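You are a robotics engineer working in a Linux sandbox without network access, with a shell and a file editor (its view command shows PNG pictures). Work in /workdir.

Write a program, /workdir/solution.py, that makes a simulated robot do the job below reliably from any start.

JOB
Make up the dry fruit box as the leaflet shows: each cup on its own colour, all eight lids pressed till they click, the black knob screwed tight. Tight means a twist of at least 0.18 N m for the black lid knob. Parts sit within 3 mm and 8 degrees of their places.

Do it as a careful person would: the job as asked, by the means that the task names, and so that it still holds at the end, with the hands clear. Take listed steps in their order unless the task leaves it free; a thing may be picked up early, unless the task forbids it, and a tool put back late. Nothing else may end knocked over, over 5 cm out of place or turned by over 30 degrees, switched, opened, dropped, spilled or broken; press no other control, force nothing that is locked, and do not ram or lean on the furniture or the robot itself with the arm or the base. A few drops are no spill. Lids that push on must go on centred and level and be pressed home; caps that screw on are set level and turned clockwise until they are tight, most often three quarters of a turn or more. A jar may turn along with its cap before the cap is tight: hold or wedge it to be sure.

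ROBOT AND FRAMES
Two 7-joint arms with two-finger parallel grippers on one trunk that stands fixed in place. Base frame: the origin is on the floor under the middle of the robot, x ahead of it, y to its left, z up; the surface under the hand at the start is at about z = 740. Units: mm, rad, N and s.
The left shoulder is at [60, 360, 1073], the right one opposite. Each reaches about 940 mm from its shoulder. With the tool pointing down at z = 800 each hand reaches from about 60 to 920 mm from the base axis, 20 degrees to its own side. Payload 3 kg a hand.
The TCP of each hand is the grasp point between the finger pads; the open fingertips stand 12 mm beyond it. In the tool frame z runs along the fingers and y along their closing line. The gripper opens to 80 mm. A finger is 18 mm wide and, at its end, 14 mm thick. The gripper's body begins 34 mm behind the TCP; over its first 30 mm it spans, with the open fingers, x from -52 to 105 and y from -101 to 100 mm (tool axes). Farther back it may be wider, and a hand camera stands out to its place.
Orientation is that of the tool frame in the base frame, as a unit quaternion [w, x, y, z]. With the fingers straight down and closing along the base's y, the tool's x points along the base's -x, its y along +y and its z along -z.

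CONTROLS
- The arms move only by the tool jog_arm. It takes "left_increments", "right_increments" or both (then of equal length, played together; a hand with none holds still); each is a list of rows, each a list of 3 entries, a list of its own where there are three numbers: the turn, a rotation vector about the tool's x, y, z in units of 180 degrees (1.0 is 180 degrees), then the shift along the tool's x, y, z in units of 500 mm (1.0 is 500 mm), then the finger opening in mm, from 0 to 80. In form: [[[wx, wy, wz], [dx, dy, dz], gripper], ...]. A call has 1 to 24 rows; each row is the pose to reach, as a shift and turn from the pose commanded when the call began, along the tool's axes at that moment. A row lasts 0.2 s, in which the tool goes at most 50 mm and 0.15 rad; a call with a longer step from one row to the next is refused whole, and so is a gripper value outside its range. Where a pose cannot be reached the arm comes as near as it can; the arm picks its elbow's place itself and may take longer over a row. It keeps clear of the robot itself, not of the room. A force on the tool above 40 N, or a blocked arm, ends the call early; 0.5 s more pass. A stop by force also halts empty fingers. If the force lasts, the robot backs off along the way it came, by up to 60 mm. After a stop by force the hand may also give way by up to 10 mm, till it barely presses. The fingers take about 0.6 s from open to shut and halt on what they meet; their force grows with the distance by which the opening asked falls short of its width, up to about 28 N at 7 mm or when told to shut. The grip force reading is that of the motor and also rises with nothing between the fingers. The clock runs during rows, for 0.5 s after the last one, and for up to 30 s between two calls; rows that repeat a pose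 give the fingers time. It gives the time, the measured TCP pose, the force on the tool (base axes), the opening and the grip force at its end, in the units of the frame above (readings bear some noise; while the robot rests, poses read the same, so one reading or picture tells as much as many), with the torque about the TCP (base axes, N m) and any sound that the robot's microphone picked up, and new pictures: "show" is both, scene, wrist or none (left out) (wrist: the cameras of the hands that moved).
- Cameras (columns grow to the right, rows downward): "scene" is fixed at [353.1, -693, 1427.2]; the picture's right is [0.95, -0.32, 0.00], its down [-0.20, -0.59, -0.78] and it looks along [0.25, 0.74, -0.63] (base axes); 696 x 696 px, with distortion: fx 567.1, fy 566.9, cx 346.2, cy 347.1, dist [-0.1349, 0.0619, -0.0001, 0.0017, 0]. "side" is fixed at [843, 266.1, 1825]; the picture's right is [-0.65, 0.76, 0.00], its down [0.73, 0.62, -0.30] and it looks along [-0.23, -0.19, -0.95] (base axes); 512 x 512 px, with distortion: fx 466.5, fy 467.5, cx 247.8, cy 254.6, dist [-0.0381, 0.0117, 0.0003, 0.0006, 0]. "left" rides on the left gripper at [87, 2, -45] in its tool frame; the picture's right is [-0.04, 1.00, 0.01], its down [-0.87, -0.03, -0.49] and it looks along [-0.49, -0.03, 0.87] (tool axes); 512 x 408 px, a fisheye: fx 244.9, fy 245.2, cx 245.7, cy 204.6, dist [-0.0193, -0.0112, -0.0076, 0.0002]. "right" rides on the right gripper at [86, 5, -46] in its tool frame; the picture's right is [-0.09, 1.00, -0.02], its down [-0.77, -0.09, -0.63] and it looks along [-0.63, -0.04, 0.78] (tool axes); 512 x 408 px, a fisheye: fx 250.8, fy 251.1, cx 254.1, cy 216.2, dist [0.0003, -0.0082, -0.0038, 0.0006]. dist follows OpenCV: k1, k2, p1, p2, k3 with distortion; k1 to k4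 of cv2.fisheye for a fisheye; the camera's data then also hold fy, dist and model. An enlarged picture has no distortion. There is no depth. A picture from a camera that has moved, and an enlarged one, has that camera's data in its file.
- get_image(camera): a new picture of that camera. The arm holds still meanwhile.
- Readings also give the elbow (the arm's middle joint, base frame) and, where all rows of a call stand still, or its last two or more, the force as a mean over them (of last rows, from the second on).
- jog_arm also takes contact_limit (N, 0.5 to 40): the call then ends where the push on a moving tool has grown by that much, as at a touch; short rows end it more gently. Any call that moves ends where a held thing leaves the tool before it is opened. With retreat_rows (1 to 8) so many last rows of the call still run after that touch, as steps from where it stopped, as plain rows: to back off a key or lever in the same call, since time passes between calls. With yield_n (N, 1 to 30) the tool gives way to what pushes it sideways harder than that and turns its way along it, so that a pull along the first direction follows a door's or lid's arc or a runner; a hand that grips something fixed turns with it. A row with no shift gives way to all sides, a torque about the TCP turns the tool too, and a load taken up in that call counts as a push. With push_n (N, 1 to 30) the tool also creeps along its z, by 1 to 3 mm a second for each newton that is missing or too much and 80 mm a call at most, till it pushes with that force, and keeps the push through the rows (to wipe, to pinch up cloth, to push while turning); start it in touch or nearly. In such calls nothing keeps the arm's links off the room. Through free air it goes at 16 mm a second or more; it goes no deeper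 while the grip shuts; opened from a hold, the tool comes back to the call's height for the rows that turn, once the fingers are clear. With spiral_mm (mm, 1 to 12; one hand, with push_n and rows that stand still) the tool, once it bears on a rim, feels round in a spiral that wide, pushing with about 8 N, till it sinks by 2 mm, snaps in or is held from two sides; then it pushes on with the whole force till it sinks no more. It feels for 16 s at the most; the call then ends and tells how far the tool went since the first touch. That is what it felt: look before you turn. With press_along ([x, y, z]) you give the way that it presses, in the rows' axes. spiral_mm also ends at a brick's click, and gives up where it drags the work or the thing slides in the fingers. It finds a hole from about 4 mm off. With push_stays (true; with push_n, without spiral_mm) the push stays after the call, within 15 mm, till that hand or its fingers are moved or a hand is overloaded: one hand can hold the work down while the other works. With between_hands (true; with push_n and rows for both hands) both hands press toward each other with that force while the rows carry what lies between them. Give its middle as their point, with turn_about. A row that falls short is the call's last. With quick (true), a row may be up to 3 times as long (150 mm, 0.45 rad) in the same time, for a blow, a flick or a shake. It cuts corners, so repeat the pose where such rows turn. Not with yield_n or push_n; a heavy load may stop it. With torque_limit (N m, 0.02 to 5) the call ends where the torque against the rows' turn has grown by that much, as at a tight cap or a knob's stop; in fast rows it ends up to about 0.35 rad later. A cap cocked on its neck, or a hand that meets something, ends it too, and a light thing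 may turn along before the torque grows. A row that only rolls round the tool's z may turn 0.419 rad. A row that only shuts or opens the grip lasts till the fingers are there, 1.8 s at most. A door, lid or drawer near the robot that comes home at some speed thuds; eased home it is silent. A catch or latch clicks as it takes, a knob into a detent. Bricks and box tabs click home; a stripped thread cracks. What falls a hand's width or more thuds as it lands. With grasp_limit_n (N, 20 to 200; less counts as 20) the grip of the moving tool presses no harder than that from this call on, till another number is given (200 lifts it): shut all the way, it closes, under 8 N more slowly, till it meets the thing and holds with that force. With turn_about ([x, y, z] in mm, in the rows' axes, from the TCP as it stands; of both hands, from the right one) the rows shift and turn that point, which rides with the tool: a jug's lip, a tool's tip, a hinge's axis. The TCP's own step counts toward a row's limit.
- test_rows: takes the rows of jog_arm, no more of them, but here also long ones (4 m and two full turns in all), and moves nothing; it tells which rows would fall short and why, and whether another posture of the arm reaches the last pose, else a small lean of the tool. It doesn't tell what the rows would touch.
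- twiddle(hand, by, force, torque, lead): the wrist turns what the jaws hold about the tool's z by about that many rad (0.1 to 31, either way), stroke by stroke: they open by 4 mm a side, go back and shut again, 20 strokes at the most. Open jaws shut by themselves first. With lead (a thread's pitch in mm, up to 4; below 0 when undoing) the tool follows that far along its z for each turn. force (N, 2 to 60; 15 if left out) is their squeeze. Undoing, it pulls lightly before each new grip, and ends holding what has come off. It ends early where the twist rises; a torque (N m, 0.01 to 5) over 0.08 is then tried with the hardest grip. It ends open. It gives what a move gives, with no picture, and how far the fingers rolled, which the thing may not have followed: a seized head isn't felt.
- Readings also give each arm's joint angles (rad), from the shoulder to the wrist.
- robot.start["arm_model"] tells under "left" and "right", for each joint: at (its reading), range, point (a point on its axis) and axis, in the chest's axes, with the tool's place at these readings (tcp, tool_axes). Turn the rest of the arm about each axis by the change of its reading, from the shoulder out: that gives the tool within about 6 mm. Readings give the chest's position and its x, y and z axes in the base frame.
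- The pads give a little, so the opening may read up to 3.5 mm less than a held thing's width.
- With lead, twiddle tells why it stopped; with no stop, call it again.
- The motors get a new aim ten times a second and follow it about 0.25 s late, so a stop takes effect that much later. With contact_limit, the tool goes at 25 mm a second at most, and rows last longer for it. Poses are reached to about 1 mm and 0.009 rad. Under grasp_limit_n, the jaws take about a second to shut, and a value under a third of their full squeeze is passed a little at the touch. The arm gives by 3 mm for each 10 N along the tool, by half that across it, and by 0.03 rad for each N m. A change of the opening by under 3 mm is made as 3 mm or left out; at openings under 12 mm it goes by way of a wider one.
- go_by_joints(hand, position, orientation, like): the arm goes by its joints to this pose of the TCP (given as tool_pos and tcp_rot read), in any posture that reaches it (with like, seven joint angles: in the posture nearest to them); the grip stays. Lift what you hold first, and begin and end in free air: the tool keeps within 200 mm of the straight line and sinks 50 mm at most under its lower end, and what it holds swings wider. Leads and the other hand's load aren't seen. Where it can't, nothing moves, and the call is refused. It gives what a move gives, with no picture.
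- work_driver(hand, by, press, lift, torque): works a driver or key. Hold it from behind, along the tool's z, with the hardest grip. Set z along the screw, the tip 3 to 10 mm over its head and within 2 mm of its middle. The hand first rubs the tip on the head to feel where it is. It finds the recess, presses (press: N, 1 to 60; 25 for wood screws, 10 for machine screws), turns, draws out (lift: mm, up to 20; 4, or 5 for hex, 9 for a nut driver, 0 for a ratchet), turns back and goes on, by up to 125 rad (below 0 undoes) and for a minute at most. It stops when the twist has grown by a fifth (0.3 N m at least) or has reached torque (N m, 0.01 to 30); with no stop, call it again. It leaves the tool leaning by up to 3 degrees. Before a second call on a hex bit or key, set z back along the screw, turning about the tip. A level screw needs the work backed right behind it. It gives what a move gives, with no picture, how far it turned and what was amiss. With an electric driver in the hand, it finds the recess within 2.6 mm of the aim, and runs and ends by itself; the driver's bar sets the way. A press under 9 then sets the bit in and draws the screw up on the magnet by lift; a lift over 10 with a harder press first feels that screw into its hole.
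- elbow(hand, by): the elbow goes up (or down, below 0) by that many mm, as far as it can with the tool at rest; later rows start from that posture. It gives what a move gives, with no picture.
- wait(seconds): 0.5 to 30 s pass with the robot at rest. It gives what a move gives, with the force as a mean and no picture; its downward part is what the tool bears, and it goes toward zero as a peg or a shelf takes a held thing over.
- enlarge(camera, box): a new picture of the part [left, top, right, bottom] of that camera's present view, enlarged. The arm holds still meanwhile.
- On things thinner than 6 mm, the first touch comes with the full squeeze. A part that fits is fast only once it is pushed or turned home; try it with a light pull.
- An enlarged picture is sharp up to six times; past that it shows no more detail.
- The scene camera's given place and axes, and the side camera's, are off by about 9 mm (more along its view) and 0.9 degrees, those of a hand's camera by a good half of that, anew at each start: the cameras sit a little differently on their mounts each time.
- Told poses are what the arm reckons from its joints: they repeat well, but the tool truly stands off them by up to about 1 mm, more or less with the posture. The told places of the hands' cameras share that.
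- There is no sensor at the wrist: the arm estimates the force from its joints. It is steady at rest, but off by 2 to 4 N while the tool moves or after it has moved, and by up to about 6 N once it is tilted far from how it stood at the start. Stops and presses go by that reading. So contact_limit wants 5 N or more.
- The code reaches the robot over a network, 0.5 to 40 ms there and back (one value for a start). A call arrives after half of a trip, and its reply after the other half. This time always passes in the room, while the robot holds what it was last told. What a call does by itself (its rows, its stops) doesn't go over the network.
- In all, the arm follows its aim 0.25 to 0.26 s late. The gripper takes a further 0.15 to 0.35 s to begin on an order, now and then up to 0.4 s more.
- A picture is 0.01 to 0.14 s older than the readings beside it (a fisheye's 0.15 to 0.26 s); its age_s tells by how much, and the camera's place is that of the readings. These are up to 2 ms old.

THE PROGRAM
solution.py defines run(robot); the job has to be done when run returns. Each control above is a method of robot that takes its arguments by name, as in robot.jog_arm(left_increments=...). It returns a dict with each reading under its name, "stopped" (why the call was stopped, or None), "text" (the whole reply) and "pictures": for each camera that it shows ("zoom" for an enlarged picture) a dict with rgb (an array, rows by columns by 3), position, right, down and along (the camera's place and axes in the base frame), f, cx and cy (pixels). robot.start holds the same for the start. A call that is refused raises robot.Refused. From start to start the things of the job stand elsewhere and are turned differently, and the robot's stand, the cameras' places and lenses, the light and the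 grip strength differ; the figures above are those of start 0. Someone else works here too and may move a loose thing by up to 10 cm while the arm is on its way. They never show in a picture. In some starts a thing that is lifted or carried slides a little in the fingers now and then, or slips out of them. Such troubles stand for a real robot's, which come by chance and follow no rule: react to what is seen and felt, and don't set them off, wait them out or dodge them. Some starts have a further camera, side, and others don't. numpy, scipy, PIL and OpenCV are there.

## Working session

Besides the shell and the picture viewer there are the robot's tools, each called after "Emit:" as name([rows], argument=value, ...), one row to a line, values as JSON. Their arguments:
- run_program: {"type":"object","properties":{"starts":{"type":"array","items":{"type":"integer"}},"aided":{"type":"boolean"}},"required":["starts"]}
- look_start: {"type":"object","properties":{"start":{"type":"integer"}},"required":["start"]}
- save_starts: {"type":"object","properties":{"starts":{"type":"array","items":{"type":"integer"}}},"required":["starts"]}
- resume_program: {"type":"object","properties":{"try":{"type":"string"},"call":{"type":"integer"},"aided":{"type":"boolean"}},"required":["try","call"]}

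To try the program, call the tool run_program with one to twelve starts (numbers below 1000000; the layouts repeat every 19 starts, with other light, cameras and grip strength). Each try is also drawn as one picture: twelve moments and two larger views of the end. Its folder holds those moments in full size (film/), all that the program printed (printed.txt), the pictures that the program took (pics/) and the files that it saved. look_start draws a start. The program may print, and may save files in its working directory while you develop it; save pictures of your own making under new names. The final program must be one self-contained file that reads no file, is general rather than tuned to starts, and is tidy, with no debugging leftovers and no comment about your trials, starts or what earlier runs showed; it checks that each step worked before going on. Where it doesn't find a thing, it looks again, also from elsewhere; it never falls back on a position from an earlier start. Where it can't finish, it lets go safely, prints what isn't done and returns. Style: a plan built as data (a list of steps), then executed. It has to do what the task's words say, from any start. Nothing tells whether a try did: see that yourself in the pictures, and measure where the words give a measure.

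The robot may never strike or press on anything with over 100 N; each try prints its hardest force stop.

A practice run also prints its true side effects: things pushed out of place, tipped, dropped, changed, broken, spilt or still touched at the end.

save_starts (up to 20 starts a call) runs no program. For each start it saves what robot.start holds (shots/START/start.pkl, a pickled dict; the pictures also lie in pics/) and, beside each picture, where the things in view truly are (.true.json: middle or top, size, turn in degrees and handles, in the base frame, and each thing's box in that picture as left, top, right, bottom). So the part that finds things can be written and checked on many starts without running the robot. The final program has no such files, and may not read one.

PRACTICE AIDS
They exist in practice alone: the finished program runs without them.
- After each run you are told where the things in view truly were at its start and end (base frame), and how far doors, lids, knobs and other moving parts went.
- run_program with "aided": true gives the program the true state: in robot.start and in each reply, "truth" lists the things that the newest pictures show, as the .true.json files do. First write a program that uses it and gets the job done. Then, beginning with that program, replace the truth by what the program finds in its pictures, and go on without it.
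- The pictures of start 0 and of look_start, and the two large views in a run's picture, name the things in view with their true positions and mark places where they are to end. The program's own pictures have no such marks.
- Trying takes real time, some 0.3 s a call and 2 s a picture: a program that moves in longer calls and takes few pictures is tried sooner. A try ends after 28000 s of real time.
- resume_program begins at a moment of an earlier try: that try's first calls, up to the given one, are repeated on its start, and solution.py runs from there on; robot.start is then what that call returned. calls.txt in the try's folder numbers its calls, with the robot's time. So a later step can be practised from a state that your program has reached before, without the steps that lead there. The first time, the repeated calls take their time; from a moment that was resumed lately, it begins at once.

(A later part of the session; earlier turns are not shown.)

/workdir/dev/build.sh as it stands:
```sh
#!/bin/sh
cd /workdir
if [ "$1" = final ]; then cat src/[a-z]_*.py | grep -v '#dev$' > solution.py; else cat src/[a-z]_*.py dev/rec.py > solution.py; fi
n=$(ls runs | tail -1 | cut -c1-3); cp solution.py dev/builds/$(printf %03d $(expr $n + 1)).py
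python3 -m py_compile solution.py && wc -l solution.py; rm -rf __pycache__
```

```bash
cd /workdir; cat src/f_bench.py src/g_plan.py
```

```text
# ---------------------------------------------------------------- finding things

def spot_seats(view, centre, half):
    """Finds the ring of coloured seats: a score of up to 7, each seat's middle, and its colour."""
    step = 3.
    rgb, points, seen = view.plan(centre, half, step)
    tints = likeness(rgb) * seen
    discs = np.array([cv2.blur(tint, (11, 11)) for tint in tints])
    best = (-1.,)
    for yaw in np.linspace(-np.pi / 6, np.pi / 6, 12, endpoint=False):
        cells = np.round(SEATS @ rot(UP * yaw).T / step).astype(int)
        under = np.array([np.roll(discs, (-j, -i), (1, 2)) for i, j, _ in cells])
        score = np.minimum(under.max(0).sum(0), under.max(1).sum(0))
        j, i = np.unravel_index(score.argmax(), score.shape)
        if score[j, i] > best[0]:
            best = score[j, i], points[j, i] + cells * step, under[:, :, j, i]
    score, middles, table = best
    colours = linear_sum_assignment(-table)[1]
    for middle, colour in zip(middles, colours):
        for _ in range(3):
            weights = tints[colour] ** 2 * (np.linalg.norm(points - middle, axis=-1) < 27)
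            middle += np.tensordot(weights, points - middle, 2) / (weights.sum() + 1e-3)
    return score, middles, [COLOURS[colour] for colour in colours]


def disc_mean(image, radius):
    size = 2 * int(round(radius)) + 1
    kernel = cv2.getStructuringElement(cv2.MORPH_ELLIPSE, (size, size)).astype(np.float32)
    return cv2.filter2D(np.asarray(image, np.float32), -1, kernel / kernel.sum())


def blackness(rgb):
    return np.clip((26 - np.ptp(rgb, axis=-1)) / 14, 0, 1) * np.clip((125 - rgb.max(-1)) / 50, 0, 1)


def ring_score(rgb, seen, radii):
    """For each pixel, the share of the rings round it (radii in pixels) on which an edge lies."""
    dy, dx = np.gradient(rgb, axis=(0, 1))
    power = (dx ** 2 + dy ** 2).sum(-1) + 1e-6
    score = np.zeros(seen.shape, np.float32)
    angles = turns(32)[:16]
    for angle in angles:
        c, s = np.cos(angle), np.sin(angle)
        along = ((c * dx + s * dy) ** 2).sum(-1)
        edge = cv2.dilate((seen * (along / power) ** 4 * along / (along + 25)).astype(np.float32), np.ones((2, 2)))
        for radius in (*radii, *-np.array(radii)):
            score += np.roll(edge, (round(radius * s), round(radius * c)), (0, 1))
    return score / (2 * len(radii) * len(angles))


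def tint_of(thing, view):
    """The middle colour of the thing's top face, between its first two rings."""
    (*_, inner, low), (*_, outer, high) = thing.shape.rings[:2]
    ring = (inner + outer) / 2 * heading(turns(40)) + UP * (low + high) / 2
    if thing.kind == "knob":
        ring *= [.55, .55, 1.25]
    return np.median(sample(view.smooth, view.project(carried(thing.T, ring * thing.scale))[None])[0], 0)


def colour_name(rgb):
    hue, saturation, _ = hsv(rgb)
    if saturation < .27:
        return "white"
    return min(HUES, key=lambda name: abs((hue - HUES[name] + 180) % 360 - 180))


class Bench:
    """What is known of the box, the loose parts and their surroundings."""

    GOOD = {"cup": .68, "lid": .68, "cover": .6, "collar": .58, "knob": .75}

    def __init__(self, arms, wanted):
        self.arms = arms
        self.box = None
        self.board = 755.       # the height of the board that the parts lie on; a guess till the box is measured
        self.frame = None       # the box's first pose, which tells how the board lies
        self.seat_colours = []
        self.done = []          # (kind, seat) of the parts that are in their places
        self.loose = []
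        self.wanted = Counter(wanted)
        self.area, self.back = None, np.inf

    @property
    def scale(self):
        return self.box.scale

    def part(self, kind, T):
        return Thing(kind, KINDS[kind].shape, T, self.scale)

    def place_of(self, kind, seat):
        """A part as it sits when it is in its place."""
        foot = SEATS[self.seat_colours.index(seat) if seat else 0] + UP * KINDS[kind].level
        return replace(self.part(kind, pose(carried(self.box.T, foot * self.scale))), colour=seat if kind == "cup" else "")

    @property
    def fitted(self):
        return [self.place_of(*part) for part in self.done]

    @property
    def covered(self):
        return ("cover", "") in self.done

    def use(self, arm):
        for other in self.arms:
            if other is not arm:
                other.park()
        return arm

    def nearest_arms(self, point):
        return sorted(self.arms, key=lambda arm: norm(arm.shoulder - point))

    def viewpoints(self, arm, target, distances, slants, rays=(.45,)):
        """Reachable poses from which the hand's camera has the target in view."""
        for distance, slant, ray, yaw in itertools.product(distances, slants, rays, turns(12)):
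            for side in turns(8 if slant else 1):
                back = UP * np.cos(slant) + heading(side) * np.sin(slant)
                axes = tool_axes(yaw)
                axes = rot(swing(axes @ [-np.sin(ray), 0, np.cos(ray)], -back)) @ axes
                T = pose(target + distance * back - axes @ arm.mount[:3, 3], axes)
                ahead, _, above = T[:3, 3] - target
                if axes[2, 2] < -.82 and above > 140 + 2 * max(ahead, 0) and arm.strain(T) < .6:
                    yield T

    def look_down(self, target, height=340., radius=165., arm=None, slants=(0., .2, .4, .6)):
        """An enlarged picture of a place from as straight above it as an arm can get."""
        for slant, arm in itertools.product(slants, [arm] if arm else self.nearest_arms(target)):
            poses = list(self.viewpoints(arm, target, [height], [slant]))
            if poses:
                goal = min(poses, key=lambda T: arm.strain(T) + .2 * abs(arm.posture(T)[1] - arm.roll))
                self.use(arm).move(at_height(arm.aim, max(arm.aim[2, 3], self.board + 150)), goal, opening=WIDE, rest=1)
                return arm.look(target, radius) if radius else arm.look()
        raise Trouble("no arm can look at a place that it has to see")

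    # -- the box and the cameras

    def find_box(self):
        for x, y in ((640, 90), (640, -150), (620, 300), (480, 0), (780, 0)):
            target = np.array([x, y, self.board])
            score, middles, colours = spot_seats(self.look_down(target, 400, None), target, 330)
            print('box score', score)  #dev
            if score > 4.5:
                break
        else:
            raise Trouble("the box is not to be seen")
        self.seat_colours = colours
        x, y, _ = middles[1] - middles[4]
        guess = Thing("box", Shape(box_shape([None] * 7).rings[1:], mouth=(BOX_RADIUS - 3, BOX_RIM)),
                      pose(middles.mean(0), rot(UP * np.arctan2(y, x))), 1.)
        self.box = guess
        sights = {arm: self.circle_box(arm) for arm in self.arms}
        fits = [fit(guess, views, leeway(20, 15, 0, .2, .08, 1), (5, 4, 3, 2, 1.5, 1), marks) for views, marks in sights.values()]
        print([(f.foot.round(1), round(f.scale, 4), round(f.match, 2)) for f in fits])  #dev
        if min(box.match for box in fits) < .5:
            raise Trouble("the pictures of the box do not agree")
        scale, z = np.mean([(box.scale, box.foot[2]) for box in fits], 0)
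        for box, (views, _) in zip(fits, sights.values()):
            self.box = fit(replace(box, T=at_height(box.T, z), scale=scale), views, leeway(5, 0, 0, .05, 0, 1), (4, 3, 2, 1, 1))
            print(self.box.foot, self.box.match, views[0].arm.mount_error[:3, 3])  #dev
        self.board, self.frame = z - BOX_FLOOR * scale, self.box.T

    def track_box(self, view, others=()):
        """Measures the box anew, with what it holds by now; tells whether it was seen."""
        filling = [next((kind for kind in ("lid", "cup") if (kind, seat) in self.done), None) for seat in self.seat_colours]
        box = replace(self.box, shape=box_shape(filling, self.covered))
        others = [replace(box, T=T) for T in (*others, *(box.T @ pose(0, rot(UP * yaw)) for yaw in (-.1, -.05, .05, .1)))]
        seen = settle(box, view, leeway(10, 1.5, yaw=.1), others)
        print('track box', (seen.foot - box.foot).round(1), round(np.degrees(bearing(seen.T[:, 0]) - bearing(box.T[:, 0])), 1), round(seen.match, 2))  #dev
        if seen.match > .5 and abs(seen.foot[2] - BOX_FLOOR - self.board) < 5:
            self.box = seen
        return self.box is seen

    def refind_box(self):
        """Looks for the box from above, where it is no longer seen at its place."""
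        for offset in ([0, 0, 0], [-60, 90, 0], [-60, -90, 0]):
            view = self.look_down(self.box.point(BOX_RIM) + offset, 340, 200)
            rgb, points, seen = view.plan(self.box.point(BOX_RIM), 260, 2.)
            score = ring_score(rgb, seen, [(81 if self.covered else BOX_RADIUS) * self.scale / 2])
            peaks = score == cv2.dilate(score, np.ones((11, 11)))
            middles = points[peaks][np.argsort(-score[peaks])[:4]] - UP * BOX_RIM * self.scale
            yaws = np.linspace(-.5, .5, 15)
            if self.track_box(view, [pose(foot, self.box.T[:3, :3] @ rot(UP * yaw)) for foot in middles for yaw in yaws]):
                return
        raise Trouble("the box is not to be seen")

    def circle_box(self, arm):
        """Pictures of the box from poses as unlike as can be, which tell how the camera is mounted."""
        centre = self.box.foot
        poses = list(self.viewpoints(arm, centre, (205, 270, 370), (0, .28, .55), (.15, .6)))
        if len(poses) < 6:
            raise Trouble("an arm cannot look into the box")
        traits = np.array([[*T[:3, 0], *3 * T[:3, 2], norm((T @ arm.mount)[:3, 3] - centre) / 80] for T in poses])
        chosen = [int(traits[:, -1].argmin())]
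        while len(chosen) < 6:
            chosen.append(int(np.linalg.norm(traits[:, None] - traits[chosen], axis=-1).min(1).argmax()))
        views, marks = [], []
        for T in sorted((poses[i] for i in chosen), key=lambda T: -arm.posture(T)[1]):
            self.use(arm).move(T, rest=1)
            view = arm.look(centre + UP * 15, 115)
            score, middles, colours = spot_seats(view, centre, 150)
            print('cal', round(score, 1), round(norm(view.T[:3, 3] - centre)))  #dev
            if score > 4:
                seats = SEATS[[self.seat_colours.index(colour) for colour in colours]]
                views.append(view)
                marks += [(view, seats, view.project(middles), np.tile(normal, (7, 1))) for normal in np.eye(2)]
        if len(views) < 4:
            raise Trouble("the box is hidden from a hand's camera")
        return views, marks

    # -- the loose parts

    def candidates(self, kind, view, centre, half):
        """Places near centre where a thing of this kind may be, the likeliest first."""
        step, rings = 2., KINDS[kind].shape.rings
        rgb, points, seen = view.plan(np.array([*centre[:2], self.board + rings[0][3] * self.scale - 3]), half, step)
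        radii = [ring[2] * self.scale / step for ring in rings[:2]]
        if kind == "knob":
            black = blackness(rgb) * seen
            score = disc_mean(black, .8 * radii[0]) - .8 * disc_mean(black, 2 * radii[0]) + .15
        else:
            score = ring_score(rgb, seen, radii)
            if kind == "collar":
                score *= np.clip(3 * disc_mean(likeness(rgb)[COLOURS.index("yellow")], radii[0]), 0, 1)
        score = cv2.GaussianBlur(score, (0, 0), .8)
        peaks = (score == cv2.dilate(score, np.ones((15, 15)))) & (score > .36)
        return points[peaks][np.argsort(-score[peaks])]

    def examine(self, guess, view):
        """The thing as this view shows it near the guess, or None if it is not there."""
        if guess.kind == "knob":
            axes, slack, reach = [UP, -UP] + leanings(np.pi / 2, 18), leeway(15, 8, .3, .3), 12.
        else:
            axes, slack, reach = [UP] + leanings(.22, 8) + leanings(.45, 8), leeway(15, 6, .4), 8.
        others = [guess.turned_to(axis) for axis in axes] + guess.along_sight(view, (-8, -4, 4, 8))
        thing = settle(guess, view, slack, others, reach)
        level = settle(thing.turned_to(UP), view, leeway(15, 6), reach=5.)
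        if level.match > thing.match - (.15 if thing.tilt * girth(thing) < 3 else .03):
            thing = level
        tint = tint_of(thing, view)
        thing.colour = colour_name(tint) if thing.kind == "cup" else ""
        looks_right = {"collar": colour_name(tint) == "yellow", "knob": blackness(tint) > .3,
                       "lid": hsv(tint)[1] < .4}.get(thing.kind, True)
        lies_low = -BOARD - 8 < lowest(thing) - self.board < (90 if self.in_box(thing.hub, girth(thing)) else 10)
        rim = view.project(thing.hub + girth(thing) * heading(turns(12)))
        whole = view.holds(rim).mean() > (.4 if thing.kind == "cover" else .9)
        print('    ex', thing.kind, thing.colour, thing.foot.round(1), round(np.degrees(thing.tilt)), round(thing.match, 2), tint.round(), looks_right, lies_low, whole)  #dev
        return thing if thing.match > self.GOOD[thing.kind] and looks_right and lies_low and whole else None

    def taken(self, point, things):
        """Whether the box or one of the things stands at this place."""
        return self.in_box(point) or any(norm((point - thing.hub)[:2]) < girth(thing) + 5 for thing in things)

    def in_box(self, point, margin=5.):
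        return norm((point - self.box.foot)[:2]) < BOX_RADIUS * self.scale + margin

    def scan(self, view, centre, half):
        """Looks for parts in the view; of those seen now and before, the clearest are kept."""
        found = list(self.loose)
        for kind in ("cover", "cup", "lid", "collar", "knob"):
            misses = 0
            for point in self.candidates(kind, view, centre, half):
                if misses < 8 and not self.taken(point, [thing for thing in found if thing.match > .88]):
                    guess = self.part(kind, np.eye(4))
                    thing = self.examine(replace(guess, T=pose(point - guess.hub)), view)
                    found += [thing] if thing else []
                    misses += not thing
        self.loose = []
        for thing in sorted(found, key=lambda thing: -thing.match - girth(thing) / 100):
            if (thing.kind, thing.colour) in self.lacking() and not self.taken(thing.hub, self.loose):
                self.loose.append(thing)

    def lacking(self):
        return self.wanted - Counter((thing.kind, thing.colour) for thing in self.loose)

    def survey(self, near=None, least=0):
        """Looks over the table, from more and more places while a wanted thing is not found."""
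        places = [(-30, y) for y in (-330, -120, 120, 350)]
        places += [(x, y) for y in (480, 240, 0, -240, -480, -640) for x in (-160, 70)]
        targets = [carried(self.frame, [x, y, 0]) for x, y in places]
        if near is not None:
            targets = [np.array([*near[:2], self.board])] + sorted(targets, key=lambda target: norm(target - near))
        for count, target in enumerate(targets):
            if count < least or self.lacking():
                with suppress(Trouble):
                    self.scan(self.look_down(target), target, 280)

    def true_up(self, arm):
        """Finds the wrist's axis in its camera's view, by rolling the hand over a part."""
        things = [thing for thing in self.loose if thing.kind in ("cup", "lid") and thing.tilt < .01]
        things.sort(key=lambda thing: abs(norm(thing.foot - arm.shoulder) - 600) + 2 * self.depth(thing.foot))
        for thing in things[:4]:
            views, marks = [], []
            for roll, height in ((1.2, 165), (1.2, 95), (-.1, 95), (-1.4, 95), (-2.7, 95), (-1.9, 165)):
                axes = tool_axes(bearing(thing.foot - arm.shoulder) + arm.sign * roll)
                self.travel(arm, pose([*thing.foot[:2], self.board + height], axes))
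                view = arm.look(thing.hub, 48)
                seen = settle(thing, view, leeway(15, 6))
                print('roll', seen.foot.round(1), round(seen.match, 2))  #dev
                if seen.match < .65:
                    break
                views.append(view)
                marks.append(find_edges(seen, view, 1.)[0])
            else:
                before = arm.mount_error
                seen = fit(thing, views, leeway(5, 1, mount=.5), (1.2, 1), marks)
                print('trued', seen.foot.round(1), round(seen.match, 2), arm.mount_error[:3, 3].round(1), [fit(seen, [v], leeway(15, 6)).foot.round(1).tolist() for v in views])  #dev
                if seen.match > .65:
                    return
                arm.mount_error = before
        raise Trouble("the pictures from a hand do not agree")

    # -- room to move

    def mark_out(self):
        """Notes where the board surely is, and the line behind which the leaflet and other things stand."""
        rim = self.box.foot + 80 * heading(turns(12))
        level = [thing.foot for thing in self.loose if thing.tilt < .01 and thing.foot[2] > self.board - 5]
        self.area = cv2.convexHull(np.vstack([rim, *level])[:, :2].astype(np.float32))
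        self.back = max([BOX_RADIUS + 10] + [self.depth(thing.hub) + girth(thing) for thing in self.loose]) + 15

    def depth(self, points):
        """How far behind the box's first place the points lie."""
        return (points - self.frame[:3, 3]) @ self.frame[:3, 0]

    def backdrop(self, points):
        """How high the leaflet may stand at these places."""
        return self.board - BOARD + (self.depth(points) - self.back) / .6

    def travel(self, arm, goal, held=None):
        """Takes the hand to a pose, over all that stands on the table but no higher than it has to."""
        points = np.vstack(hand_points(arm.width))
        if held:
            points = np.vstack([points, carried(np.linalg.inv(arm.T), underside(held))])
        top = self.box.foot[2] + self.scale * (BOX_RIM + (28 if self.covered else 0))
        path = [arm.aim] + arm.between(arm.aim, goal, 30 if held else 44, .13)
        heights = []
        for T in path:
            room = carried(T, points)
            over_box = np.linalg.norm((room - self.box.foot)[:, :2], axis=1) < BOX_RADIUS * self.scale + 25
            floor = np.maximum(np.where(over_box, top, self.board + 36), self.backdrop(room)) + 12
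            heights.append(T[2, 3] + np.max(floor - room[:, 2]))
        heights = maximum_filter1d(heights, 3)
        heights = np.minimum(np.maximum.accumulate(heights), np.maximum.accumulate(heights[::-1])[::-1])
        if not held:
            heights = np.maximum(heights, [T[2, 3] for T in path])
        reply = self.use(arm).move(*map(at_height, path, heights), goal, opening=None if held else WIDE, rest=1)
        if reply["stopped"] or norm((arm.T - goal)[:3, 3]) > 8:
            raise Trouble(f"the {arm.side} hand did not get to where it was sent: {reply['stopped'] or 'out of reach'}")


# ---------------------------------------------------------------- planning how to take and put a part

HOVER = 62.         # the hand's height over a part while it looks at it
DETOUR = 3.         # what it costs to put a part down and take it anew


@dataclass(frozen=True)
class Grip:
    pitch: float    # the fingers' lean against the part's axis
    shift: float    # how far that axis lies off the middle of the pads
    short: float    # by how much the fingers stop short of a full hold

    @property
    def cost(self):
        return 4 * min(abs(self.pitch), .5) ** 2 + (self.shift / 5) ** 4 + .2 * self.short

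    def tool(self, thing, yaw):
        """The tool's pose on the thing; yaw counts round the thing's axis."""
        low, high = np.array(KINDS[thing.kind].hold) * thing.scale + [self.short, 0]
        height, depth = (low + high) / 2, (high - low) / 2
        if thing.kind in ("lid", "cover", "collar") and abs(self.pitch) < 1:
            height = low + depth * np.cos(self.pitch) + 9 * abs(np.sin(self.pitch))
        axes = rot(swing(UP, thing.axis)) @ tool_axes(yaw, self.pitch)
        return pose(thing.foot + thing.axis * height - axes @ [self.shift, 0, TIP - depth], axes)


@dataclass
class Stance:
    """A way for a hand to stand at a thing."""
    cost: float
    thing: Thing
    T: np.ndarray
    gap: float      # the room that is left round the fingers


@dataclass
class Route:
    cost: float
    arm: Arm = None
    take: Stance = None
    put: Stance = None
    grip: Grip = None


def way_out(T):
    """The direction nearest to up in which open fingers leave what is between them."""
    return unit(UP - T[2, 1] * T[:3, 1])


class Planner:
    """Chooses the arm, the grip and, where one reach will not do, a place to put the part down on the way."""

    def __init__(self, bench, thing):
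        self.bench, self.thing = bench, thing
        others = [other for other in bench.loose + bench.fitted if other is not thing]
        self.obstacles = np.array([(0, 0, 0, 0)] + [
            (*other.point(top / 2)[:2], other.scale * (radius + top / 2 * np.sin(other.tilt)),
             max(other.point(top)[2], other.foot[2]) + radius * np.sin(other.tilt))
            for other in others for radius, top in KINDS[other.kind].bulk])
        pitches = (.12, .25, .42) + ((1.13, np.pi / 2, 2.72) if thing.tilt > .7 else ())
        shifts, depths = ((0, 2.5, -2.5, 4.5, -4.5), (0, 3, 6)) if thing.kind == "cup" and thing.tilt < .7 else ((0,), (0,))
        self.grips = [Grip(*values) for values in itertools.product((0, *pitches, *-np.array(pitches)), shifts, depths)]

    def gaps(self, thing, T, opening):
        """The room left between the fingers and other things, between them and the box's wall, and round the hand's body."""
        bench = self.bench
        fingers, body = (carried(T, points) for points in hand_points(opening))
        if fingers[:, 2].min() < lowest(thing) + .5:
            return np.full(3, -np.inf)
        points = np.vstack([fingers, body])
        beside = np.linalg.norm(points[:, None, :2] - self.obstacles[:, :2], axis=-1) - self.obstacles[:, 2]
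        things = np.maximum(beside, 3 * (points[:, 2:] - self.obstacles[:, 3])).min(1)
        things = np.minimum(things, (points[:, 2] - bench.backdrop(points)) / 2)
        local = bench.box.local(points)
        outside = (np.hypot(local[:, 0], local[:, 1]) - BOX_RADIUS) * (-1 if bench.in_box(thing.hub) else 1)
        wall = np.maximum(outside - 1.2, local[:, 2] - BOX_RIM)
        radius, top = KINDS[thing.kind].bulk[0]
        local = thing.local(body)
        own = np.maximum(np.hypot(local[:, 0], local[:, 1]) - radius, np.abs(local[:, 2] - top / 2) - top / 2)
        floor = body[:, 2].min() - min(bench.board, lowest(thing) + 4)
        count = len(fingers)
        room = min(things[count:].min(), wall[count:].min(), own.min(), floor + 2) - 3
        return np.array([things[:count].min(), wall[:count].min(), room])

    def stances(self, thing, grips):
        """The best stance at the thing for each arm and grip that has one."""
        seat = thing.kind == "cup" and self.bench.in_box(thing.hub)
        first = bearing(thing.axis if thing.tilt > .01 else thing.foot - self.bench.box.foot)
        yaws = first + np.concatenate([turns(24)] + [turns(2) + off for off in (-.17, -.1, -.05, .05, .1, .17) if seat])
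        opening = KINDS[thing.kind].width * thing.scale + (3 if seat else 8)

        @lru_cache(maxsize=None)
        def options(arm, pitch):
            """The yaws that the arm can take, the easiest first."""
            found = []
            for yaw in yaws if norm(thing.hub - arm.shoulder) < 1000 else ():
                T = Grip(pitch, 0, 0).tool(thing, yaw)
                if T[2, 2] < -.35 and abs(T[2, 1]) < .2:
                    strain = max(arm.strain(T), arm.strain(shifted(T, UP * HOVER)))
                    found.append((strain + 4 * (1 + T[2, 2]) + 8 * abs(T[2, 1]) + .15 * (1 + T[0, 0]), yaw))
            return sorted(found)

        table = {}
        for arm, grip in itertools.product(self.bench.arms, grips):
            best = Stance(np.inf, thing, None, 0)
            for cost, yaw in options(arm, grip.pitch):
                if cost >= best.cost:
                    break
                T = grip.tool(thing, yaw)
                gaps = self.gaps(thing, T, opening)
                cost += np.sum((np.maximum(5 - gaps, 0) / 3) ** 2) * (1 - grip.short / 20)
                if cost < best.cost and np.all(gaps > [-8 if seat else -2.5, -2, 0]):
                    best = Stance(cost, thing, T, gaps[:2].min())
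            if best.cost < np.inf:
                table[arm, grip] = best
        return table

    def resting_places(self):
        """The thing as it could be put down on free parts of the board, where both arms reach it best."""
        bench, thing = self.bench, self.thing
        blocks = np.vstack([self.obstacles[:, :3], [*bench.box.foot[:2], BOX_RADIUS * bench.scale + 10]])
        spots = []
        for x, y in itertools.product(range(300, 800, 12), range(-400, 450, 12)):
            room = (np.hypot(blocks[:, 0] - x, blocks[:, 1] - y) - blocks[:, 2]).min() - girth(thing)
            if room > 12 and cv2.pointPolygonTest(bench.area, (x, y), True) > 18:
                spots.append((np.hypot(x - 430, y) - 4 * min(room, 40), x, y))
        chosen = []
        for _, x, y in sorted(spots):
            if len(chosen) < 5 and all(np.hypot(x - a, y - b) > 70 for a, b in chosen):
                chosen.append((x, y))
        places = []
        for (x, y), axis in itertools.product(chosen, [UP] + (leanings(np.pi / 2, 4) if thing.tilt > .7 else [])):
            place = replace(thing, T=pose([x, y, 0])).turned_to(axis)
            places.append(replace(place, T=shifted(place.T, UP * (bench.board - lowest(place)))))
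        return places

    @staticmethod
    def join(takes, puts):
        routes = [Route(take.cost + puts[arm, grip].cost + grip.cost, arm, take, puts[arm, grip], grip)
                  for (arm, grip), take in takes.items() if (arm, grip) in puts]
        return min(routes, key=lambda route: route.cost, default=Route(np.inf))

    def route(self, goal):
        """The first leg of the best way to bring the thing to the goal."""
        takes = self.stances(self.thing, self.grips)
        puts = self.stances(goal, [grip for grip in self.grips if abs(grip.pitch) < (.01 if goal.kind == "knob" else .5)])
        best = self.join(takes, puts)
        least = min((put.cost + grip.cost for (_, grip), put in puts.items()), default=np.inf)
        if best.cost > least + DETOUR:
            stops = [self.stances(place, self.grips) for place in self.resting_places()]
            last = [self.join(stop, puts).cost for stop in stops]
            for stop, rest in zip(stops, last):
                rest = min([rest] + [self.join(stop, other).cost + DETOUR + cost for other, cost in zip(stops, last)])
                leg = self.join(takes, stop)
                best = min(best, replace(leg, cost=leg.cost + DETOUR + rest), key=lambda route: route.cost)
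        return best
```

```bash
cd /workdir; cat src/h_job.py
```

```text
# ---------------------------------------------------------------- the job

@dataclass(frozen=True)
class Step:
    kind: str           # the part
    seat: str           # the colour of the seat that it belongs to
    finish: str         # how it is made fast: the name of a method of Job

    @property
    def part(self):
        return self.kind, self.seat if self.kind == "cup" else ""

    def __str__(self):
        return {"cup": f"{self.seat} cup", "lid": f"lid of the {self.seat} cup", "cover": "window lid"}.get(self.kind, self.kind)


LEAFLET = (("red",), ("blue", "yellow"), ("purple", "orange"), ("white", "green"))
PLAN = [Step(kind, seat, finish) for seats in LEAFLET
        for kind, finish in (("cup", "set_in"), ("lid", "click_on")) for seat in seats]
PLAN += [Step("cover", "", "click_on"), Step("collar", "", "slip_on"), Step("knob", "", "screw_on")]


BASES = {"lid": "cup", "collar": "cover", "knob": "collar"}


def brought(thing, goal):
    """The least motion that takes the thing to the goal's place and axis."""
    return pose(goal.foot, rot(swing(thing.axis, goal.axis))) @ pose(-thing.foot)


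class Job:
    ATTEMPTS = 5

    def __init__(self, robot):
        self.robot = robot
        self.arms = [Arm(robot, side) for side in ("left", "right")]
        self.bench = Bench(self.arms, [step.part for step in PLAN])
        self.arm = None
        self.box_lost = False
        self.load = None        # the thing in the fingers, placed in the tool frame

    @property
    def held(self):
        return replace(self.load, T=self.arm.T @ self.load.T)

    @property
    def holding(self):
        return bool(self.load) and self.arm.width > KINDS[self.load.kind].width * self.load.scale - 6 and self.arm.squeeze > 8

    def prepare(self):
        bench = self.bench
        bench.find_box()
        bench.survey(least=4)
        bench.mark_out()
        for t in bench.loose: print('FOUND', t.kind, t.colour, t.foot.round(1), round(np.degrees(t.tilt)), round(t.match, 2))  #dev
        print('LACK', bench.lacking())  #dev
        for arm in self.arms:
            bench.true_up(arm)

    def sight(self, step):
        """Measures anew what the part is to go on, from the hand that holds the part; gives its place."""
        bench, arm = self.bench, self.arm
        view = arm.look() if step.kind == "cover" or bench.covered else arm.look(bench.box.point(20), 110)
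        view.held = self.held if step.kind != "cover" else None
        if not bench.track_box(view):
            self.box_lost = True
            raise Trouble("the box is not where it was")
        if step.kind in BASES:
            base = bench.place_of(BASES[step.kind], step.seat)
            view = arm.look(base.hub, 42 if step.kind == "lid" else 28)
            view.held = self.held
            seen = settle(base, view, leeway(10, 1.5), reach=4.)
            print('sight', base.kind, (seen.foot - base.foot).round(1), round(seen.match, 2))  #dev
            if seen.match > .55:
                bench.box = bench.box.moved(seen.foot - base.foot)
        return bench.place_of(step.kind, step.seat)

    # -- taking

    def choose(self, step):
        bench = self.bench
        if step.part in bench.lacking():
            bench.survey()
        things = [thing for thing in bench.loose if (thing.kind, thing.colour) == step.part]
        if not things:
            raise Trouble("it is not to be seen")
        for thing in sorted(things, key=lambda thing: norm(thing.foot - bench.box.foot)):
            return thing

    def hover(self, thing, goal):
        """Brings a hand over the thing, and looks; gives the route for the thing as it is seen from there."""
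        bench = self.bench
        for _ in range(4):
            route = Planner(bench, thing).route(goal)
            if route.cost == np.inf:
                raise Trouble("no hand can get at it")
            print('route', route.arm.side, round(route.cost, 1), 'final' if route.put.thing is goal else route.put.thing.foot.round(), 'gaps', round(route.take.gap, 1), round(route.put.gap, 1), route.grip.pitch, route.grip.shift, route.grip.short)  #dev
            self.arm = route.arm
            bench.travel(self.arm, shifted(route.take.T, HOVER * way_out(route.take.T)))
            seen = bench.examine(thing, self.arm.look(thing.hub, girth(thing) + 24))
            if not seen or seen.colour != thing.colour:
                bench.loose.remove(thing)
                bench.survey(thing.hub)
                raise Trouble("it is no longer where it was")
            motion = brought(thing, seen)
            close = norm(seen.hub - thing.hub) < 7 and norm(seen.axis - thing.axis) < .08
            thing.T = seen.T
            if close:
                route.take.T = motion @ route.take.T
                return route
        raise Trouble("the pictures of it do not agree")

    def take(self, thing, stance):
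        arm, width = self.arm, KINDS[thing.kind].width * thing.scale
        out = way_out(stance.T)
        top = underside(thing)[:, 2].max() if thing.tilt > .7 else thing.point(KINDS[thing.kind].bulk[-1][1])[2]
        depth = top - carried(stance.T, hand_points(width)[0])[:, 2].min() + 4 + girth(thing) * .3 * (thing.tilt > .1)
        arm.move(shifted(stance.T, depth * out), opening=width + 8 + 2 * np.clip(stance.gap - 2.5, -1.5, 4), step=20, rest=2)
        if arm.move(stance.T, step=5, contact_limit=7)["stopped"] and norm((arm.T - stance.T)[:3, 3]) > 2:
            raise Trouble("the fingers met something on their way down")
        arm.move(arm.aim, opening=width - 9, rest=4)
        print('grip', round(arm.width - width, 1), (arm.T - stance.T)[:3, 3].round(1))  #dev
        if not -5 < arm.width - width < 2.5:
            raise Trouble("the fingers did not close on it")
        self.load = replace(thing, T=np.linalg.inv(arm.T) @ thing.T)
        self.bench.loose.remove(thing)
        if arm.move(shifted(arm.aim, 24 * out), step=8)["stopped"] or not self.holding:
            raise Trouble("it did not come up with the hand")

    def check_grip(self):
        """Measures how the part sits in the fingers."""
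        arm, held = self.arm, self.held
        view = arm.look() if held.kind == "cover" else arm.look(held.hub, girth(held) + 16)
        slid = [held.moved(-UP * drop) for drop in range(2, 15, 2)]
        kept = settle(held, view, leeway(3, 6), slid, reach=2.)
        axes = [rot(arm.T[:3, 1] * angle) @ held.axis for angle in (-.3, -.15, .15, .3)]
        free = settle(kept, view, leeway(3, 6, .2), map(kept.turned_to, axes), reach=4.)
        print('in hand', (kept.foot - held.foot).round(1), round(kept.match, 2), np.degrees(swing(held.axis, free.axis) @ arm.T[:3, :3]).round(1), round(free.match, 2), 'foot', carried(np.linalg.inv(arm.T), kept.foot).round(1))  #dev
        seen = free if free.match > kept.match + .08 and norm(free.axis - kept.axis) * girth(held) > .9 else kept
        if seen.match < .45:
            raise Trouble("it does not sit in the fingers as it should")
        self.load = replace(seen, T=np.linalg.inv(arm.T) @ seen.T)

    def let_go(self, spare=8.):
        """Opens the fingers and draws the hand back; gives the thing as it was left."""
        arm, thing = self.arm, self.held
        arm.move(arm.aim, opening=KINDS[thing.kind].width * thing.scale + spare, rest=4)
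        self.load = None
        out = way_out(arm.aim)
        arm.move(shifted(arm.aim, 8 * out), shifted(arm.aim, 20 * out), shifted(arm.aim, HOVER * out), step=22)
        arm.move(arm.aim, opening=WIDE)
        return thing

    def lower(self, goal, start, beyond=1.):
        """Lowers the part to the goal, slowly from start mm above it; gives how far it stayed short."""
        arm, bench = self.arm, self.bench
        T = brought(self.held, goal) @ arm.T
        entry = max(start + 4, bench.box.point(BOX_RIM)[2] + 5 - goal.foot[2] if bench.in_box(goal.hub) else 0)
        arm.move(at_height(T, max(arm.aim[2, 3], T[2, 3] + entry)), shifted(T, UP * entry), step=15, rest=1)
        for height, step, limit in ((start, 5, 8), (-beyond, 2, 6), (-beyond, 1.5, 9)):
            if self.holding and self.held.foot[2] - goal.foot[2] > height + 2.5:
                T = shifted(arm.aim, goal.foot - self.held.foot)
                arm.move(at_height(T, arm.aim[2, 3] - .5), shifted(T, UP * height), step=step, contact_limit=limit)
                print('lower', (self.held.foot - goal.foot).round(1))  #dev
        if not self.holding:
            raise Trouble("it left the fingers")
        return self.held.foot[2] - goal.foot[2]

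    def fetch(self, step):
        """Ends with the step's part in the fingers, over its place."""
        thing = self.choose(step)
        for _ in range(4):
            goal = self.bench.place_of(step.kind, step.seat)
            route = self.hover(thing, goal)
            self.take(thing, route.take)
            final = route.put.thing is goal
            rise = {"cup": 72, "lid": 55, "cover": 30, "collar": 50, "knob": 35}[step.kind] if final else 48
            self.bench.travel(self.arm, shifted(route.put.T, UP * rise * self.bench.scale), self.held)
            self.check_grip()
            if final:
                return
            self.lower(route.put.thing, 6, 2.5)
            thing = self.let_go()
            self.bench.loose.append(thing)
        raise Trouble("it cannot be brought to its place")

    # -- making parts fast

    def press(self, force, rows, **options):
        arm = self.arm
        return arm.play([arm.aim] * rows, push_n=force, press_along=(-arm.aim[2, :3]).round(3).tolist(), **options)

    def set_in(self, goal):
        if self.lower(goal, 16) > 17:
            raise Trouble("something is in its way")
        return self.let_go(3.)

    def click_on(self, goal):
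        clicks = self.arm.clicks
        if self.lower(goal, 12) < 11:
            for options in ({}, {"spiral_mm": 3}):
                if self.arm.clicks == clicks:
                    self.press(28, 12, **options)
                    print('pressed', (self.held.foot - goal.foot).round(1))  #dev
        if self.arm.clicks == clicks:
            raise Trouble("it did not click")
        return self.let_go()

    def slip_on(self, goal):
        if self.lower(goal, 25) > 3:
            self.press(8, 6, spiral_mm=3)
            print('pressed', (self.held.foot - goal.foot).round(1))  #dev
        return self.let_go()

    def screw_on(self, goal):
        arm = self.arm
        self.lower(goal, 8, 6)
        for _ in range(2):
            arm.read(self.robot.twiddle(hand=arm.side, by=25, force=20, torque=.24, lead=2))
            arm.aim = arm.T
        return self.let_go()

    def recover(self):
        """Frees the hand after a trouble, and looks for what it has lost."""
        arm, bench = self.arm, self.bench
        if self.holding:
            arm.move(shifted(arm.aim, UP * 30), step=10)
            place = Planner(bench, self.held).resting_places()[0]
            bench.travel(arm, shifted(brought(self.held, place) @ arm.T, UP * 48), self.held)
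            self.lower(place, 15, 15)
            bench.loose.append(self.let_go())
        elif arm:
            lost, self.load = self.load, None
            arm.move(arm.aim, opening=arm.width + 8 * (arm.squeeze > 8), rest=2)
            arm.move(shifted(arm.aim, way_out(arm.aim) * 40), step=15)
            if lost:
                bench.survey(arm.T[:3, 3])
        if self.box_lost:
            bench.refind_box()
            self.box_lost = False

    def do(self, step):
        for _ in range(self.ATTEMPTS):
            try:
                self.attempt(step)
                return True
            except Trouble as trouble:
                print(f"{step}: {trouble}")
                print('TROUBLE', step, trouble)  #dev
                self.recover()
        return False

    def attempt(self, step):
        bench = self.bench
        self.fetch(step)
        goal = self.sight(step)
        left = getattr(self, step.finish)(goal)
        view = self.arm.look() if step.kind == "cover" else self.arm.look(left.hub, girth(left) + 20)
        seen = settle(goal, view, leeway(6, .5))
        print('PLACED', step, (seen.foot - goal.foot).round(1), round(seen.match, 2))  #dev
        bench.done.append((step.kind, step.seat))
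        bench.wanted -= Counter([step.part])


def run(robot):
    job = Job(robot)
    job.prepare()
    for step in PLAN:
        print('STEP', step)  #dev
        if not job.do(step):
            break
    for arm in job.arms:
        arm.park()
```

View /workdir/start0/pics/000_scene.png

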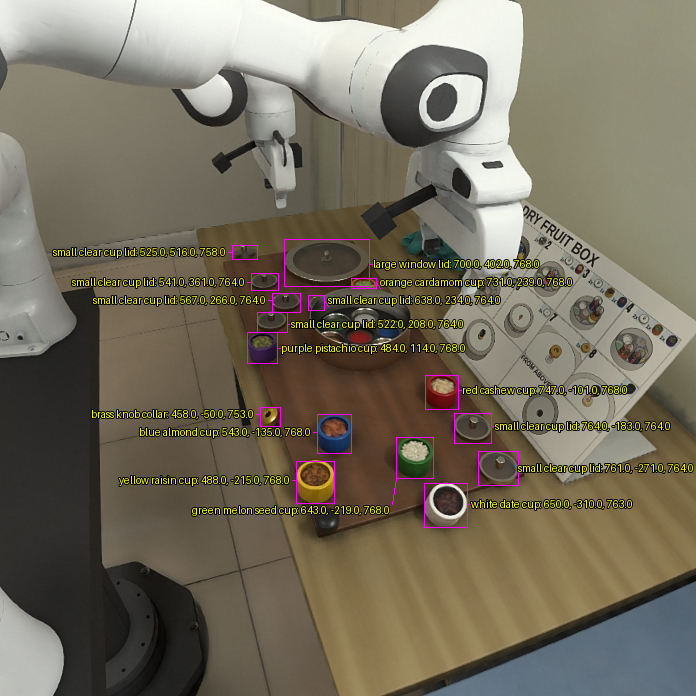

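```bash
cd /workdir; dev/build.sh; cat dev/exp2.py; ls runs; for d in runs/013*; do grep -v '^$' $d/printed.txt | cut -c1-220 | head -70; done
```

```text
1415 solution.py
def run(robot):
    arms=[Arm(robot,'left'),Arm(robot,'right')]
    b=Bench(arms); b.find_box()
    wanted=[('cup',c) for c in COLOURS]+[('lid','')]*7+[('cover',''),('collar','')]
    V=b.survey(wanted); print('LACK',b.lacking(wanted))
    for t in b.loose: print('FOUND',t.kind,t.colour,t.foot.round(1),round(np.degrees(t.tilt)),round(t.match,2))
    K=[p for v in V[1:2] for p in b.candidates('knob',v,v.T[:3,3],300) if not b.taken(p)]
    print('KNOBS',np.round(K))
    for P in (K[0]-UP*8,[t for t in b.loose if t.kind=='cover'][0].point(22)):
        a=b.use(b.nearest_arms(P)[0])
        for yw,pt,up,back in ((0,0,75,0),(0,-.2,45,70),(-1.3,-.2,45,60),(.9,0,60,20)):
            Rr=tool_axes(yw*a.sign,pt); T=pose(P+UP*up+back*unit(Rr[:,0]*[1,1,0]),Rr)
            while a.strain(T)>2: T=shifted(T,-10*unit((P-a.shoulder)*[1,1,0]))
            a.move(at_height(a.T,max(a.T[2,3],900)),at_height(T,900),T,rest=1); print('CLOSE',P.round(1).tolist()); a.look(P,32)
002_start5
004_start0
005_start0
005_start17
005_start3
006_start0
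006_start17
006_start3
006_start5
007_start3
007_start5
008_start1
009_start1
009_start4
010_start20
010_start3
010_start4
011_start4
012_start4
013_start4
705.0 q7 -3.447 [649.7, 63.6, 851.1] F [-1.7, 0.7, 1.4] Tz 0.14 w 47.4 ['fingers rolled: 20.071', 'strokes: 7']
    [('red cash', 130.0, [650.0, 63.0, 769.0]), ('brass kn', 84.0, [650.0, 63.0, 816.0]), ('large wi', 90.0, [650.0, 63.0, 814.0])]
769.2 q7 -1.424 [649.0, 63.1, 850.5] F [-0.9, -0.6, 0.2] Tz 0.03 w 47.7 ['fingers rolled: 8.168', 'strokes: 7', 'stopped: the twist at the wrist rose to the torque asked for']
    [('red cash', 130.0, [649.0, 63.0, 769.0]), ('brass kn', 84.0, [649.0, 63.0, 816.0]), ('large wi', 90.0, [649.0, 63.0, 814.0])]
771.8 q7 1.309 [648.8, 63.4, 850.5] F [-1.9, 1.1, 1.2] Tz 0.13 w 47.7 
773.8 q7 1.309 [648.8, 63.4, 850.6] F [-1.6, 0.8, 1.2] Tz 0.11 w 30.3 
774.9 q7 1.243 [648.9, 63.4, 850.6] F [-2.8, 2.0, 8.2] Tz 0.22 w 30.3 
776.0 q7 1.176 [648.9, 63.4, 850.6] F [-4.7, 3.5, 6.8] Tz 0.47 w 30.3 
777.2 q7 1.101 [649.1, 63.5, 850.3] F [-5.6, 3.6, 7.9] Tz 0.4 w 30.3 
778.3 q7 1.031 [649.2, 63.5, 850.1] F [-1.4, 2.7, 7.2] Tz 0.36 w 30.3 
779.5 q7 0.962 [649.4, 63.6, 850.1] F [-3.8, 4.4, 7.3] Tz 0.39 w 30.3 
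780.6 q7 0.89 [649.2, 63.4, 850.0] F [-2.3, 2.9, 6.3] Tz 0.53 w 30.3 
    [('red cash', 129.0, [650.0, 63.0, 769.0]), ('brass kn', 83.0, [650.0, 63.0, 816.0]), ('large wi', 89.0, [650.0, 63.0, 814.0])]
782.4 q7 0.846 [649.2, 63.4, 850.0] F [-3.9, 2.8, 7.5] Tz 0.52 w 30.3 
784.1 q7 0.803 [649.7, 63.1, 850.0] F [-3.6, 2.6, 7.8] Tz 0.54 w 30.3 
785.9 q7 0.757 [649.6, 63.0, 849.9] F [-1.8, 1.3, 9.0] Tz 0.59 w 30.3 
787.6 q7 0.71 [650.1, 62.7, 849.8] F [-1.7, 1.1, 8.4] Tz 0.47 w 30.0 
    [('red cash', 127.0, [651.0, 63.0, 769.0]), ('brass kn', 78.0, [651.0, 62.0, 816.0]), ('large wi', 84.0, [651.0, 63.0, 814.0])]
789.4 q7 0.672 [650.0, 62.7, 849.6] F [-4.9, 3.2, 12.4] Tz 0.58 w 30.0 
791.2 q7 0.625 [650.2, 62.7, 849.5] F [-3.6, 3.2, 13.4] Tz 0.76 w 30.3 
792.9 q7 0.579 [650.1, 62.6, 849.3] F [-3.8, 3.4, 12.9] Tz 0.57 w 30.3 
794.7 q7 0.534 [649.8, 62.8, 849.1] F [-2.2, 2.4, 11.6] Tz 0.62 w 30.3 
    [('red cash', 127.0, [651.0, 63.0, 769.0]), ('brass kn', 76.0, [651.0, 62.0, 816.0]), ('large wi', 82.0, [651.0, 63.0, 814.0])]
796.5 q7 0.485 [650.0, 62.8, 848.7] F [-6.2, 5.6, 19.1] Tz 0.55 w 30.3 
798.3 q7 0.436 [650.5, 62.7, 848.6] F [-7.1, 4.1, 20.2] Tz 0.34 w 30.3 
800.0 q7 0.396 [650.8, 62.6, 848.4] F [-2.6, 5.0, 19.4] Tz 0.53 w 30.3 
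801.8 q7 0.356 [650.8, 62.6, 848.2] F [-2.8, 5.4, 19.2] Tz 0.61 w 30.3 
    [('red cash', 126.0, [651.0, 62.0, 769.0]), ('brass kn', 75.0, [651.0, 62.0, 816.0]), ('large wi', 81.0, [651.0, 62.0, 814.0])]
803.6 q7 0.304 [651.2, 62.4, 847.5] F [-7.7, 5.9, 28.9] Tz 0.52 w 30.3 
805.3 q7 0.262 [651.4, 62.2, 847.1] F [-6.4, 3.2, 27.7] Tz 0.53 w 30.6 
807.1 q7 0.216 [651.8, 62.0, 846.7] F [-0.7, 3.4, 27.5] Tz 0.55 w 30.6 
808.8 q7 0.168 [652.1, 61.8, 846.2] F [-4.4, 2.8, 28.3] Tz 0.47 w 30.6 
    [('red cash', 126.0, [651.0, 62.0, 769.0]), ('brass kn', 73.0, [651.0, 62.0, 816.0]), ('large wi', 79.0, [651.0, 62.0, 814.0])]
```

```bash
cd /workdir; for d in runs/010*; do echo == $d; sed -n '/^STEP collar/,$p' $d/printed.txt | grep -v '^$' | cut -c1-260 | tail -32; done | tail -70
```

```text
  #376 enlarge
PLACED knob [-1.7 -0.3 -4.4] 0.81
  #377 724.4 r [330.7, -539.8, 1100.8] F [1.0, -0.6, 0.5] Tz 0.03 w 79.8 0.1  
cpu 39
== runs/010_start3
  #420 758.9 l [333.1, 539.9, 1101.0] F [0.7, -1.0, 0.6] Tz 0.03 w 79.6 0.2  
  #421 762.8 r [437.9, -2.1, 833.1] F [-0.8, -1.6, 1.1] Tz 0.08 w 79.6 0.1  
  #422 enlarge
    ex knob  [446.2  -1.4 743.7] 0 1.0 [29. 30. 33.] True True True
  #423 764.8 r [445.9, -1.6, 793.6] F [-0.9, -0.7, 1.7] Tz -0.07 w 51.6 0.1  
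  #424 766.3 r [446.8, -1.7, 768.3] F [-1.0, -1.3, -0.1] Tz 0.0 w 51.6 0.1 {'contact_limit': 7} 
  #425 768.2 r [446.6, -1.6, 769.4] F [-1.4, -1.4, 0.3] Tz -0.04 w 33.6 30.8  
grip -1.7 [ 0.4 -0.2  1.2]
  #426 769.5 r [446.3, -1.8, 793.3] F [-1.9, -0.7, -0.7] Tz -0.04 w 33.6 31.2  
  #427 772.2 r [574.8, 120.2, 892.2] F [-1.8, -0.5, 0.1] Tz 0.1 w 33.6 30.5  
  #428 enlarge
in hand [-1.  -0.1  1. ] 1.0 [ 0.   0.1 -0. ] 1.0 foot [ 1.3  0.2 24.7]
  #429 get_image
track box [-0.3  0.1  0.9] 0.0 0.96
  #430 enlarge
sight collar [ 0.3  0.6 -1. ] 0.91
  #431 773.9 r [576.1, 120.5, 867.5] F [-1.1, -1.5, 0.3] Tz 0.11 w 33.6 30.7  
  #432 774.8 r [576.2, 120.5, 863.0] F [-1.3, -2.5, 1.2] Tz 0.02 w 33.6 30.9 {'contact_limit': 8} 
lower [-0.7  0.7  7.8]
  #433 776.8 r [577.6, 119.4, 854.4] F [-1.2, -1.4, 0.5] Tz 0.22 w 33.6 30.9 {'contact_limit': 6} ['touch@7']
lower [ 0.7 -0.4 -0.8]
  #434 778.5 r [577.6, 119.4, 854.4] F [-0.8, -1.6, 0.8] Tz 0.22 w 33.6 30.6 {'contact_limit': 9} ['touch@5']
lower [ 0.7 -0.4 -0.8]
  #435 843.1 r [574.7, 119.7, 849.9] F [-0.2, -0.5, 0.9] Tz 0.05 w 52.0 0.1 {'hand': 'right', 'by': 25, 'force': 20, 'torque': 0.24, 'lead': 2} ['fingers rolled: 17.104', 'strokes: 6']
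  #436 879.8 r [574.7, 119.6, 849.5] F [-0.8, -1.0, 0.0] Tz 0.1 w 52.0 0.1 {'hand': 'right', 'by': 25, 'force': 20, 'torque': 0.24, 'lead': 2} ['fingers rolled: 3.648', 'strokes: 4', 'stopped: the twist at the wrist rose to the torque asked for']
  #437 881.5 r [574.7, 119.6, 849.5] F [-0.8, -1.1, -0.1] Tz 0.08 w 43.2 0.0  
  #438 882.8 r [574.9, 119.5, 912.1] F [0.3, -0.6, -0.1] Tz -0.09 w 43.2 0.1  
  #439 884.0 r [575.0, 119.5, 911.7] F [-0.8, -1.2, 0.4] Tz 0.0 w 80.0 0.1  
  #440 enlarge
PLACED knob [-0.9  0.5 -4.9] 0.93
  #441 888.9 r [331.2, -539.8, 1101.8] F [-2.4, -1.1, -0.4] Tz 0.02 w 80.0 0.0  
cpu 76
== runs/010_start4
route left 0.0 final gaps 264.5 28.1 0 0 0
  #366 619.5 l [436.2, -297.5, 837.1] F [-2.1, 0.1, -1.3] Tz 0.1 w 80.1 0.1  
  #367 enlarge
    ex knob  [ 435.7 -297.5  751. ] 0 0.96 [54. 55. 54.] True True True
  #368 621.5 l [435.2, -297.6, 797.1] F [-1.4, 0.0, 0.4] Tz 0.13 w 48.0 0.0  
  #369 623.1 l [435.4, -297.9, 774.7] F [-1.1, 0.4, 0.8] Tz 0.01 w 48.0 0.0 {'contact_limit': 7} 
  #370 625.2 l [435.5, -297.9, 774.7] F [-1.0, 0.4, 1.0] Tz 0.01 w 30.3 37.6  
grip -1.6 [-0.2 -0.4  0.5]
  #371 626.6 l [435.6, -297.3, 797.9] F [-1.0, 1.8, 0.6] Tz -0.12 w 30.3 37.5  
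  #372 630.9 l [650.5, 63.9, 884.2] F [-0.9, -0.1, 1.4] Tz -0.01 w 30.3 37.8  
  #373 enlarge
in hand [ 0.6 -0.7  0.9] 0.95 [-0.3  0.4 -0. ] 0.93 foot [-0.7 -0.2 22.9]
  #374 get_image
track box [-0.1 -0.3  1.1] 0.0 0.99
  #375 enlarge
sight collar [-0.2 -0.1 -1. ] 0.91
  #376 632.7 l [652.5, 62.2, 864.4] F [-3.0, -0.2, 2.0] Tz 0.22 w 30.3 37.4  
  #377 633.7 l [651.7, 62.8, 861.4] F [-1.3, 0.2, 2.0] Tz 0.2 w 30.3 37.4 {'contact_limit': 8} 
lower [-0.   0.2  8.9]
  #378 635.6 l [651.7, 62.9, 853.1] F [-1.5, 2.5, 2.1] Tz 0.14 w 30.3 37.8 {'contact_limit': 6} ['touch@7']
lower [-0.1  0.3  0.6]
  #379 637.2 l [651.7, 62.9, 853.1] F [-1.5, 2.5, 2.5] Tz 0.13 w 30.3 37.8 {'contact_limit': 9} ['touch@5']
lower [-0.1  0.3  0.6]
  #380 705.0 l [649.7, 63.1, 851.5] F [-1.5, 1.2, 1.0] Tz 0.1 w 47.4 0.0 {'hand': 'left', 'by': 25, 'force': 20, 'torque': 0.24, 'lead': 2} ['fingers rolled: 20.071', 'strokes: 7']
  #381 753.9 l [648.6, 63.4, 850.6] F [-0.4, -1.0, 1.7] Tz 0.19 w 47.7 0.2 {'hand': 'left', 'by': 25, 'force': 20, 'torque': 0.24, 'lead': 2} ['fingers rolled: 8.116', 'strokes: 5', 'stopped: the twist at the wrist rose to the torque asked for']
  #382 755.7 l [648.5, 63.4, 850.6] F [-0.2, -0.8, 1.9] Tz 0.2 w 39.6 0.1  
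  #383 757.0 l [648.2, 63.1, 912.8] F [-1.3, -0.2, 1.2] Tz 0.15 w 39.6 0.1  
  #384 758.2 l [648.9, 62.8, 912.9] F [-1.2, -0.4, 0.6] Tz 0.11 w 79.8 0.0  
  #385 enlarge
PLACED knob [-4.6  0.5 -4.8] 0.95
  #386 762.8 l [328.0, 538.7, 1100.1] F [-1.8, 1.3, 0.5] Tz 0.16 w 79.8 0.0  
cpu 47
```

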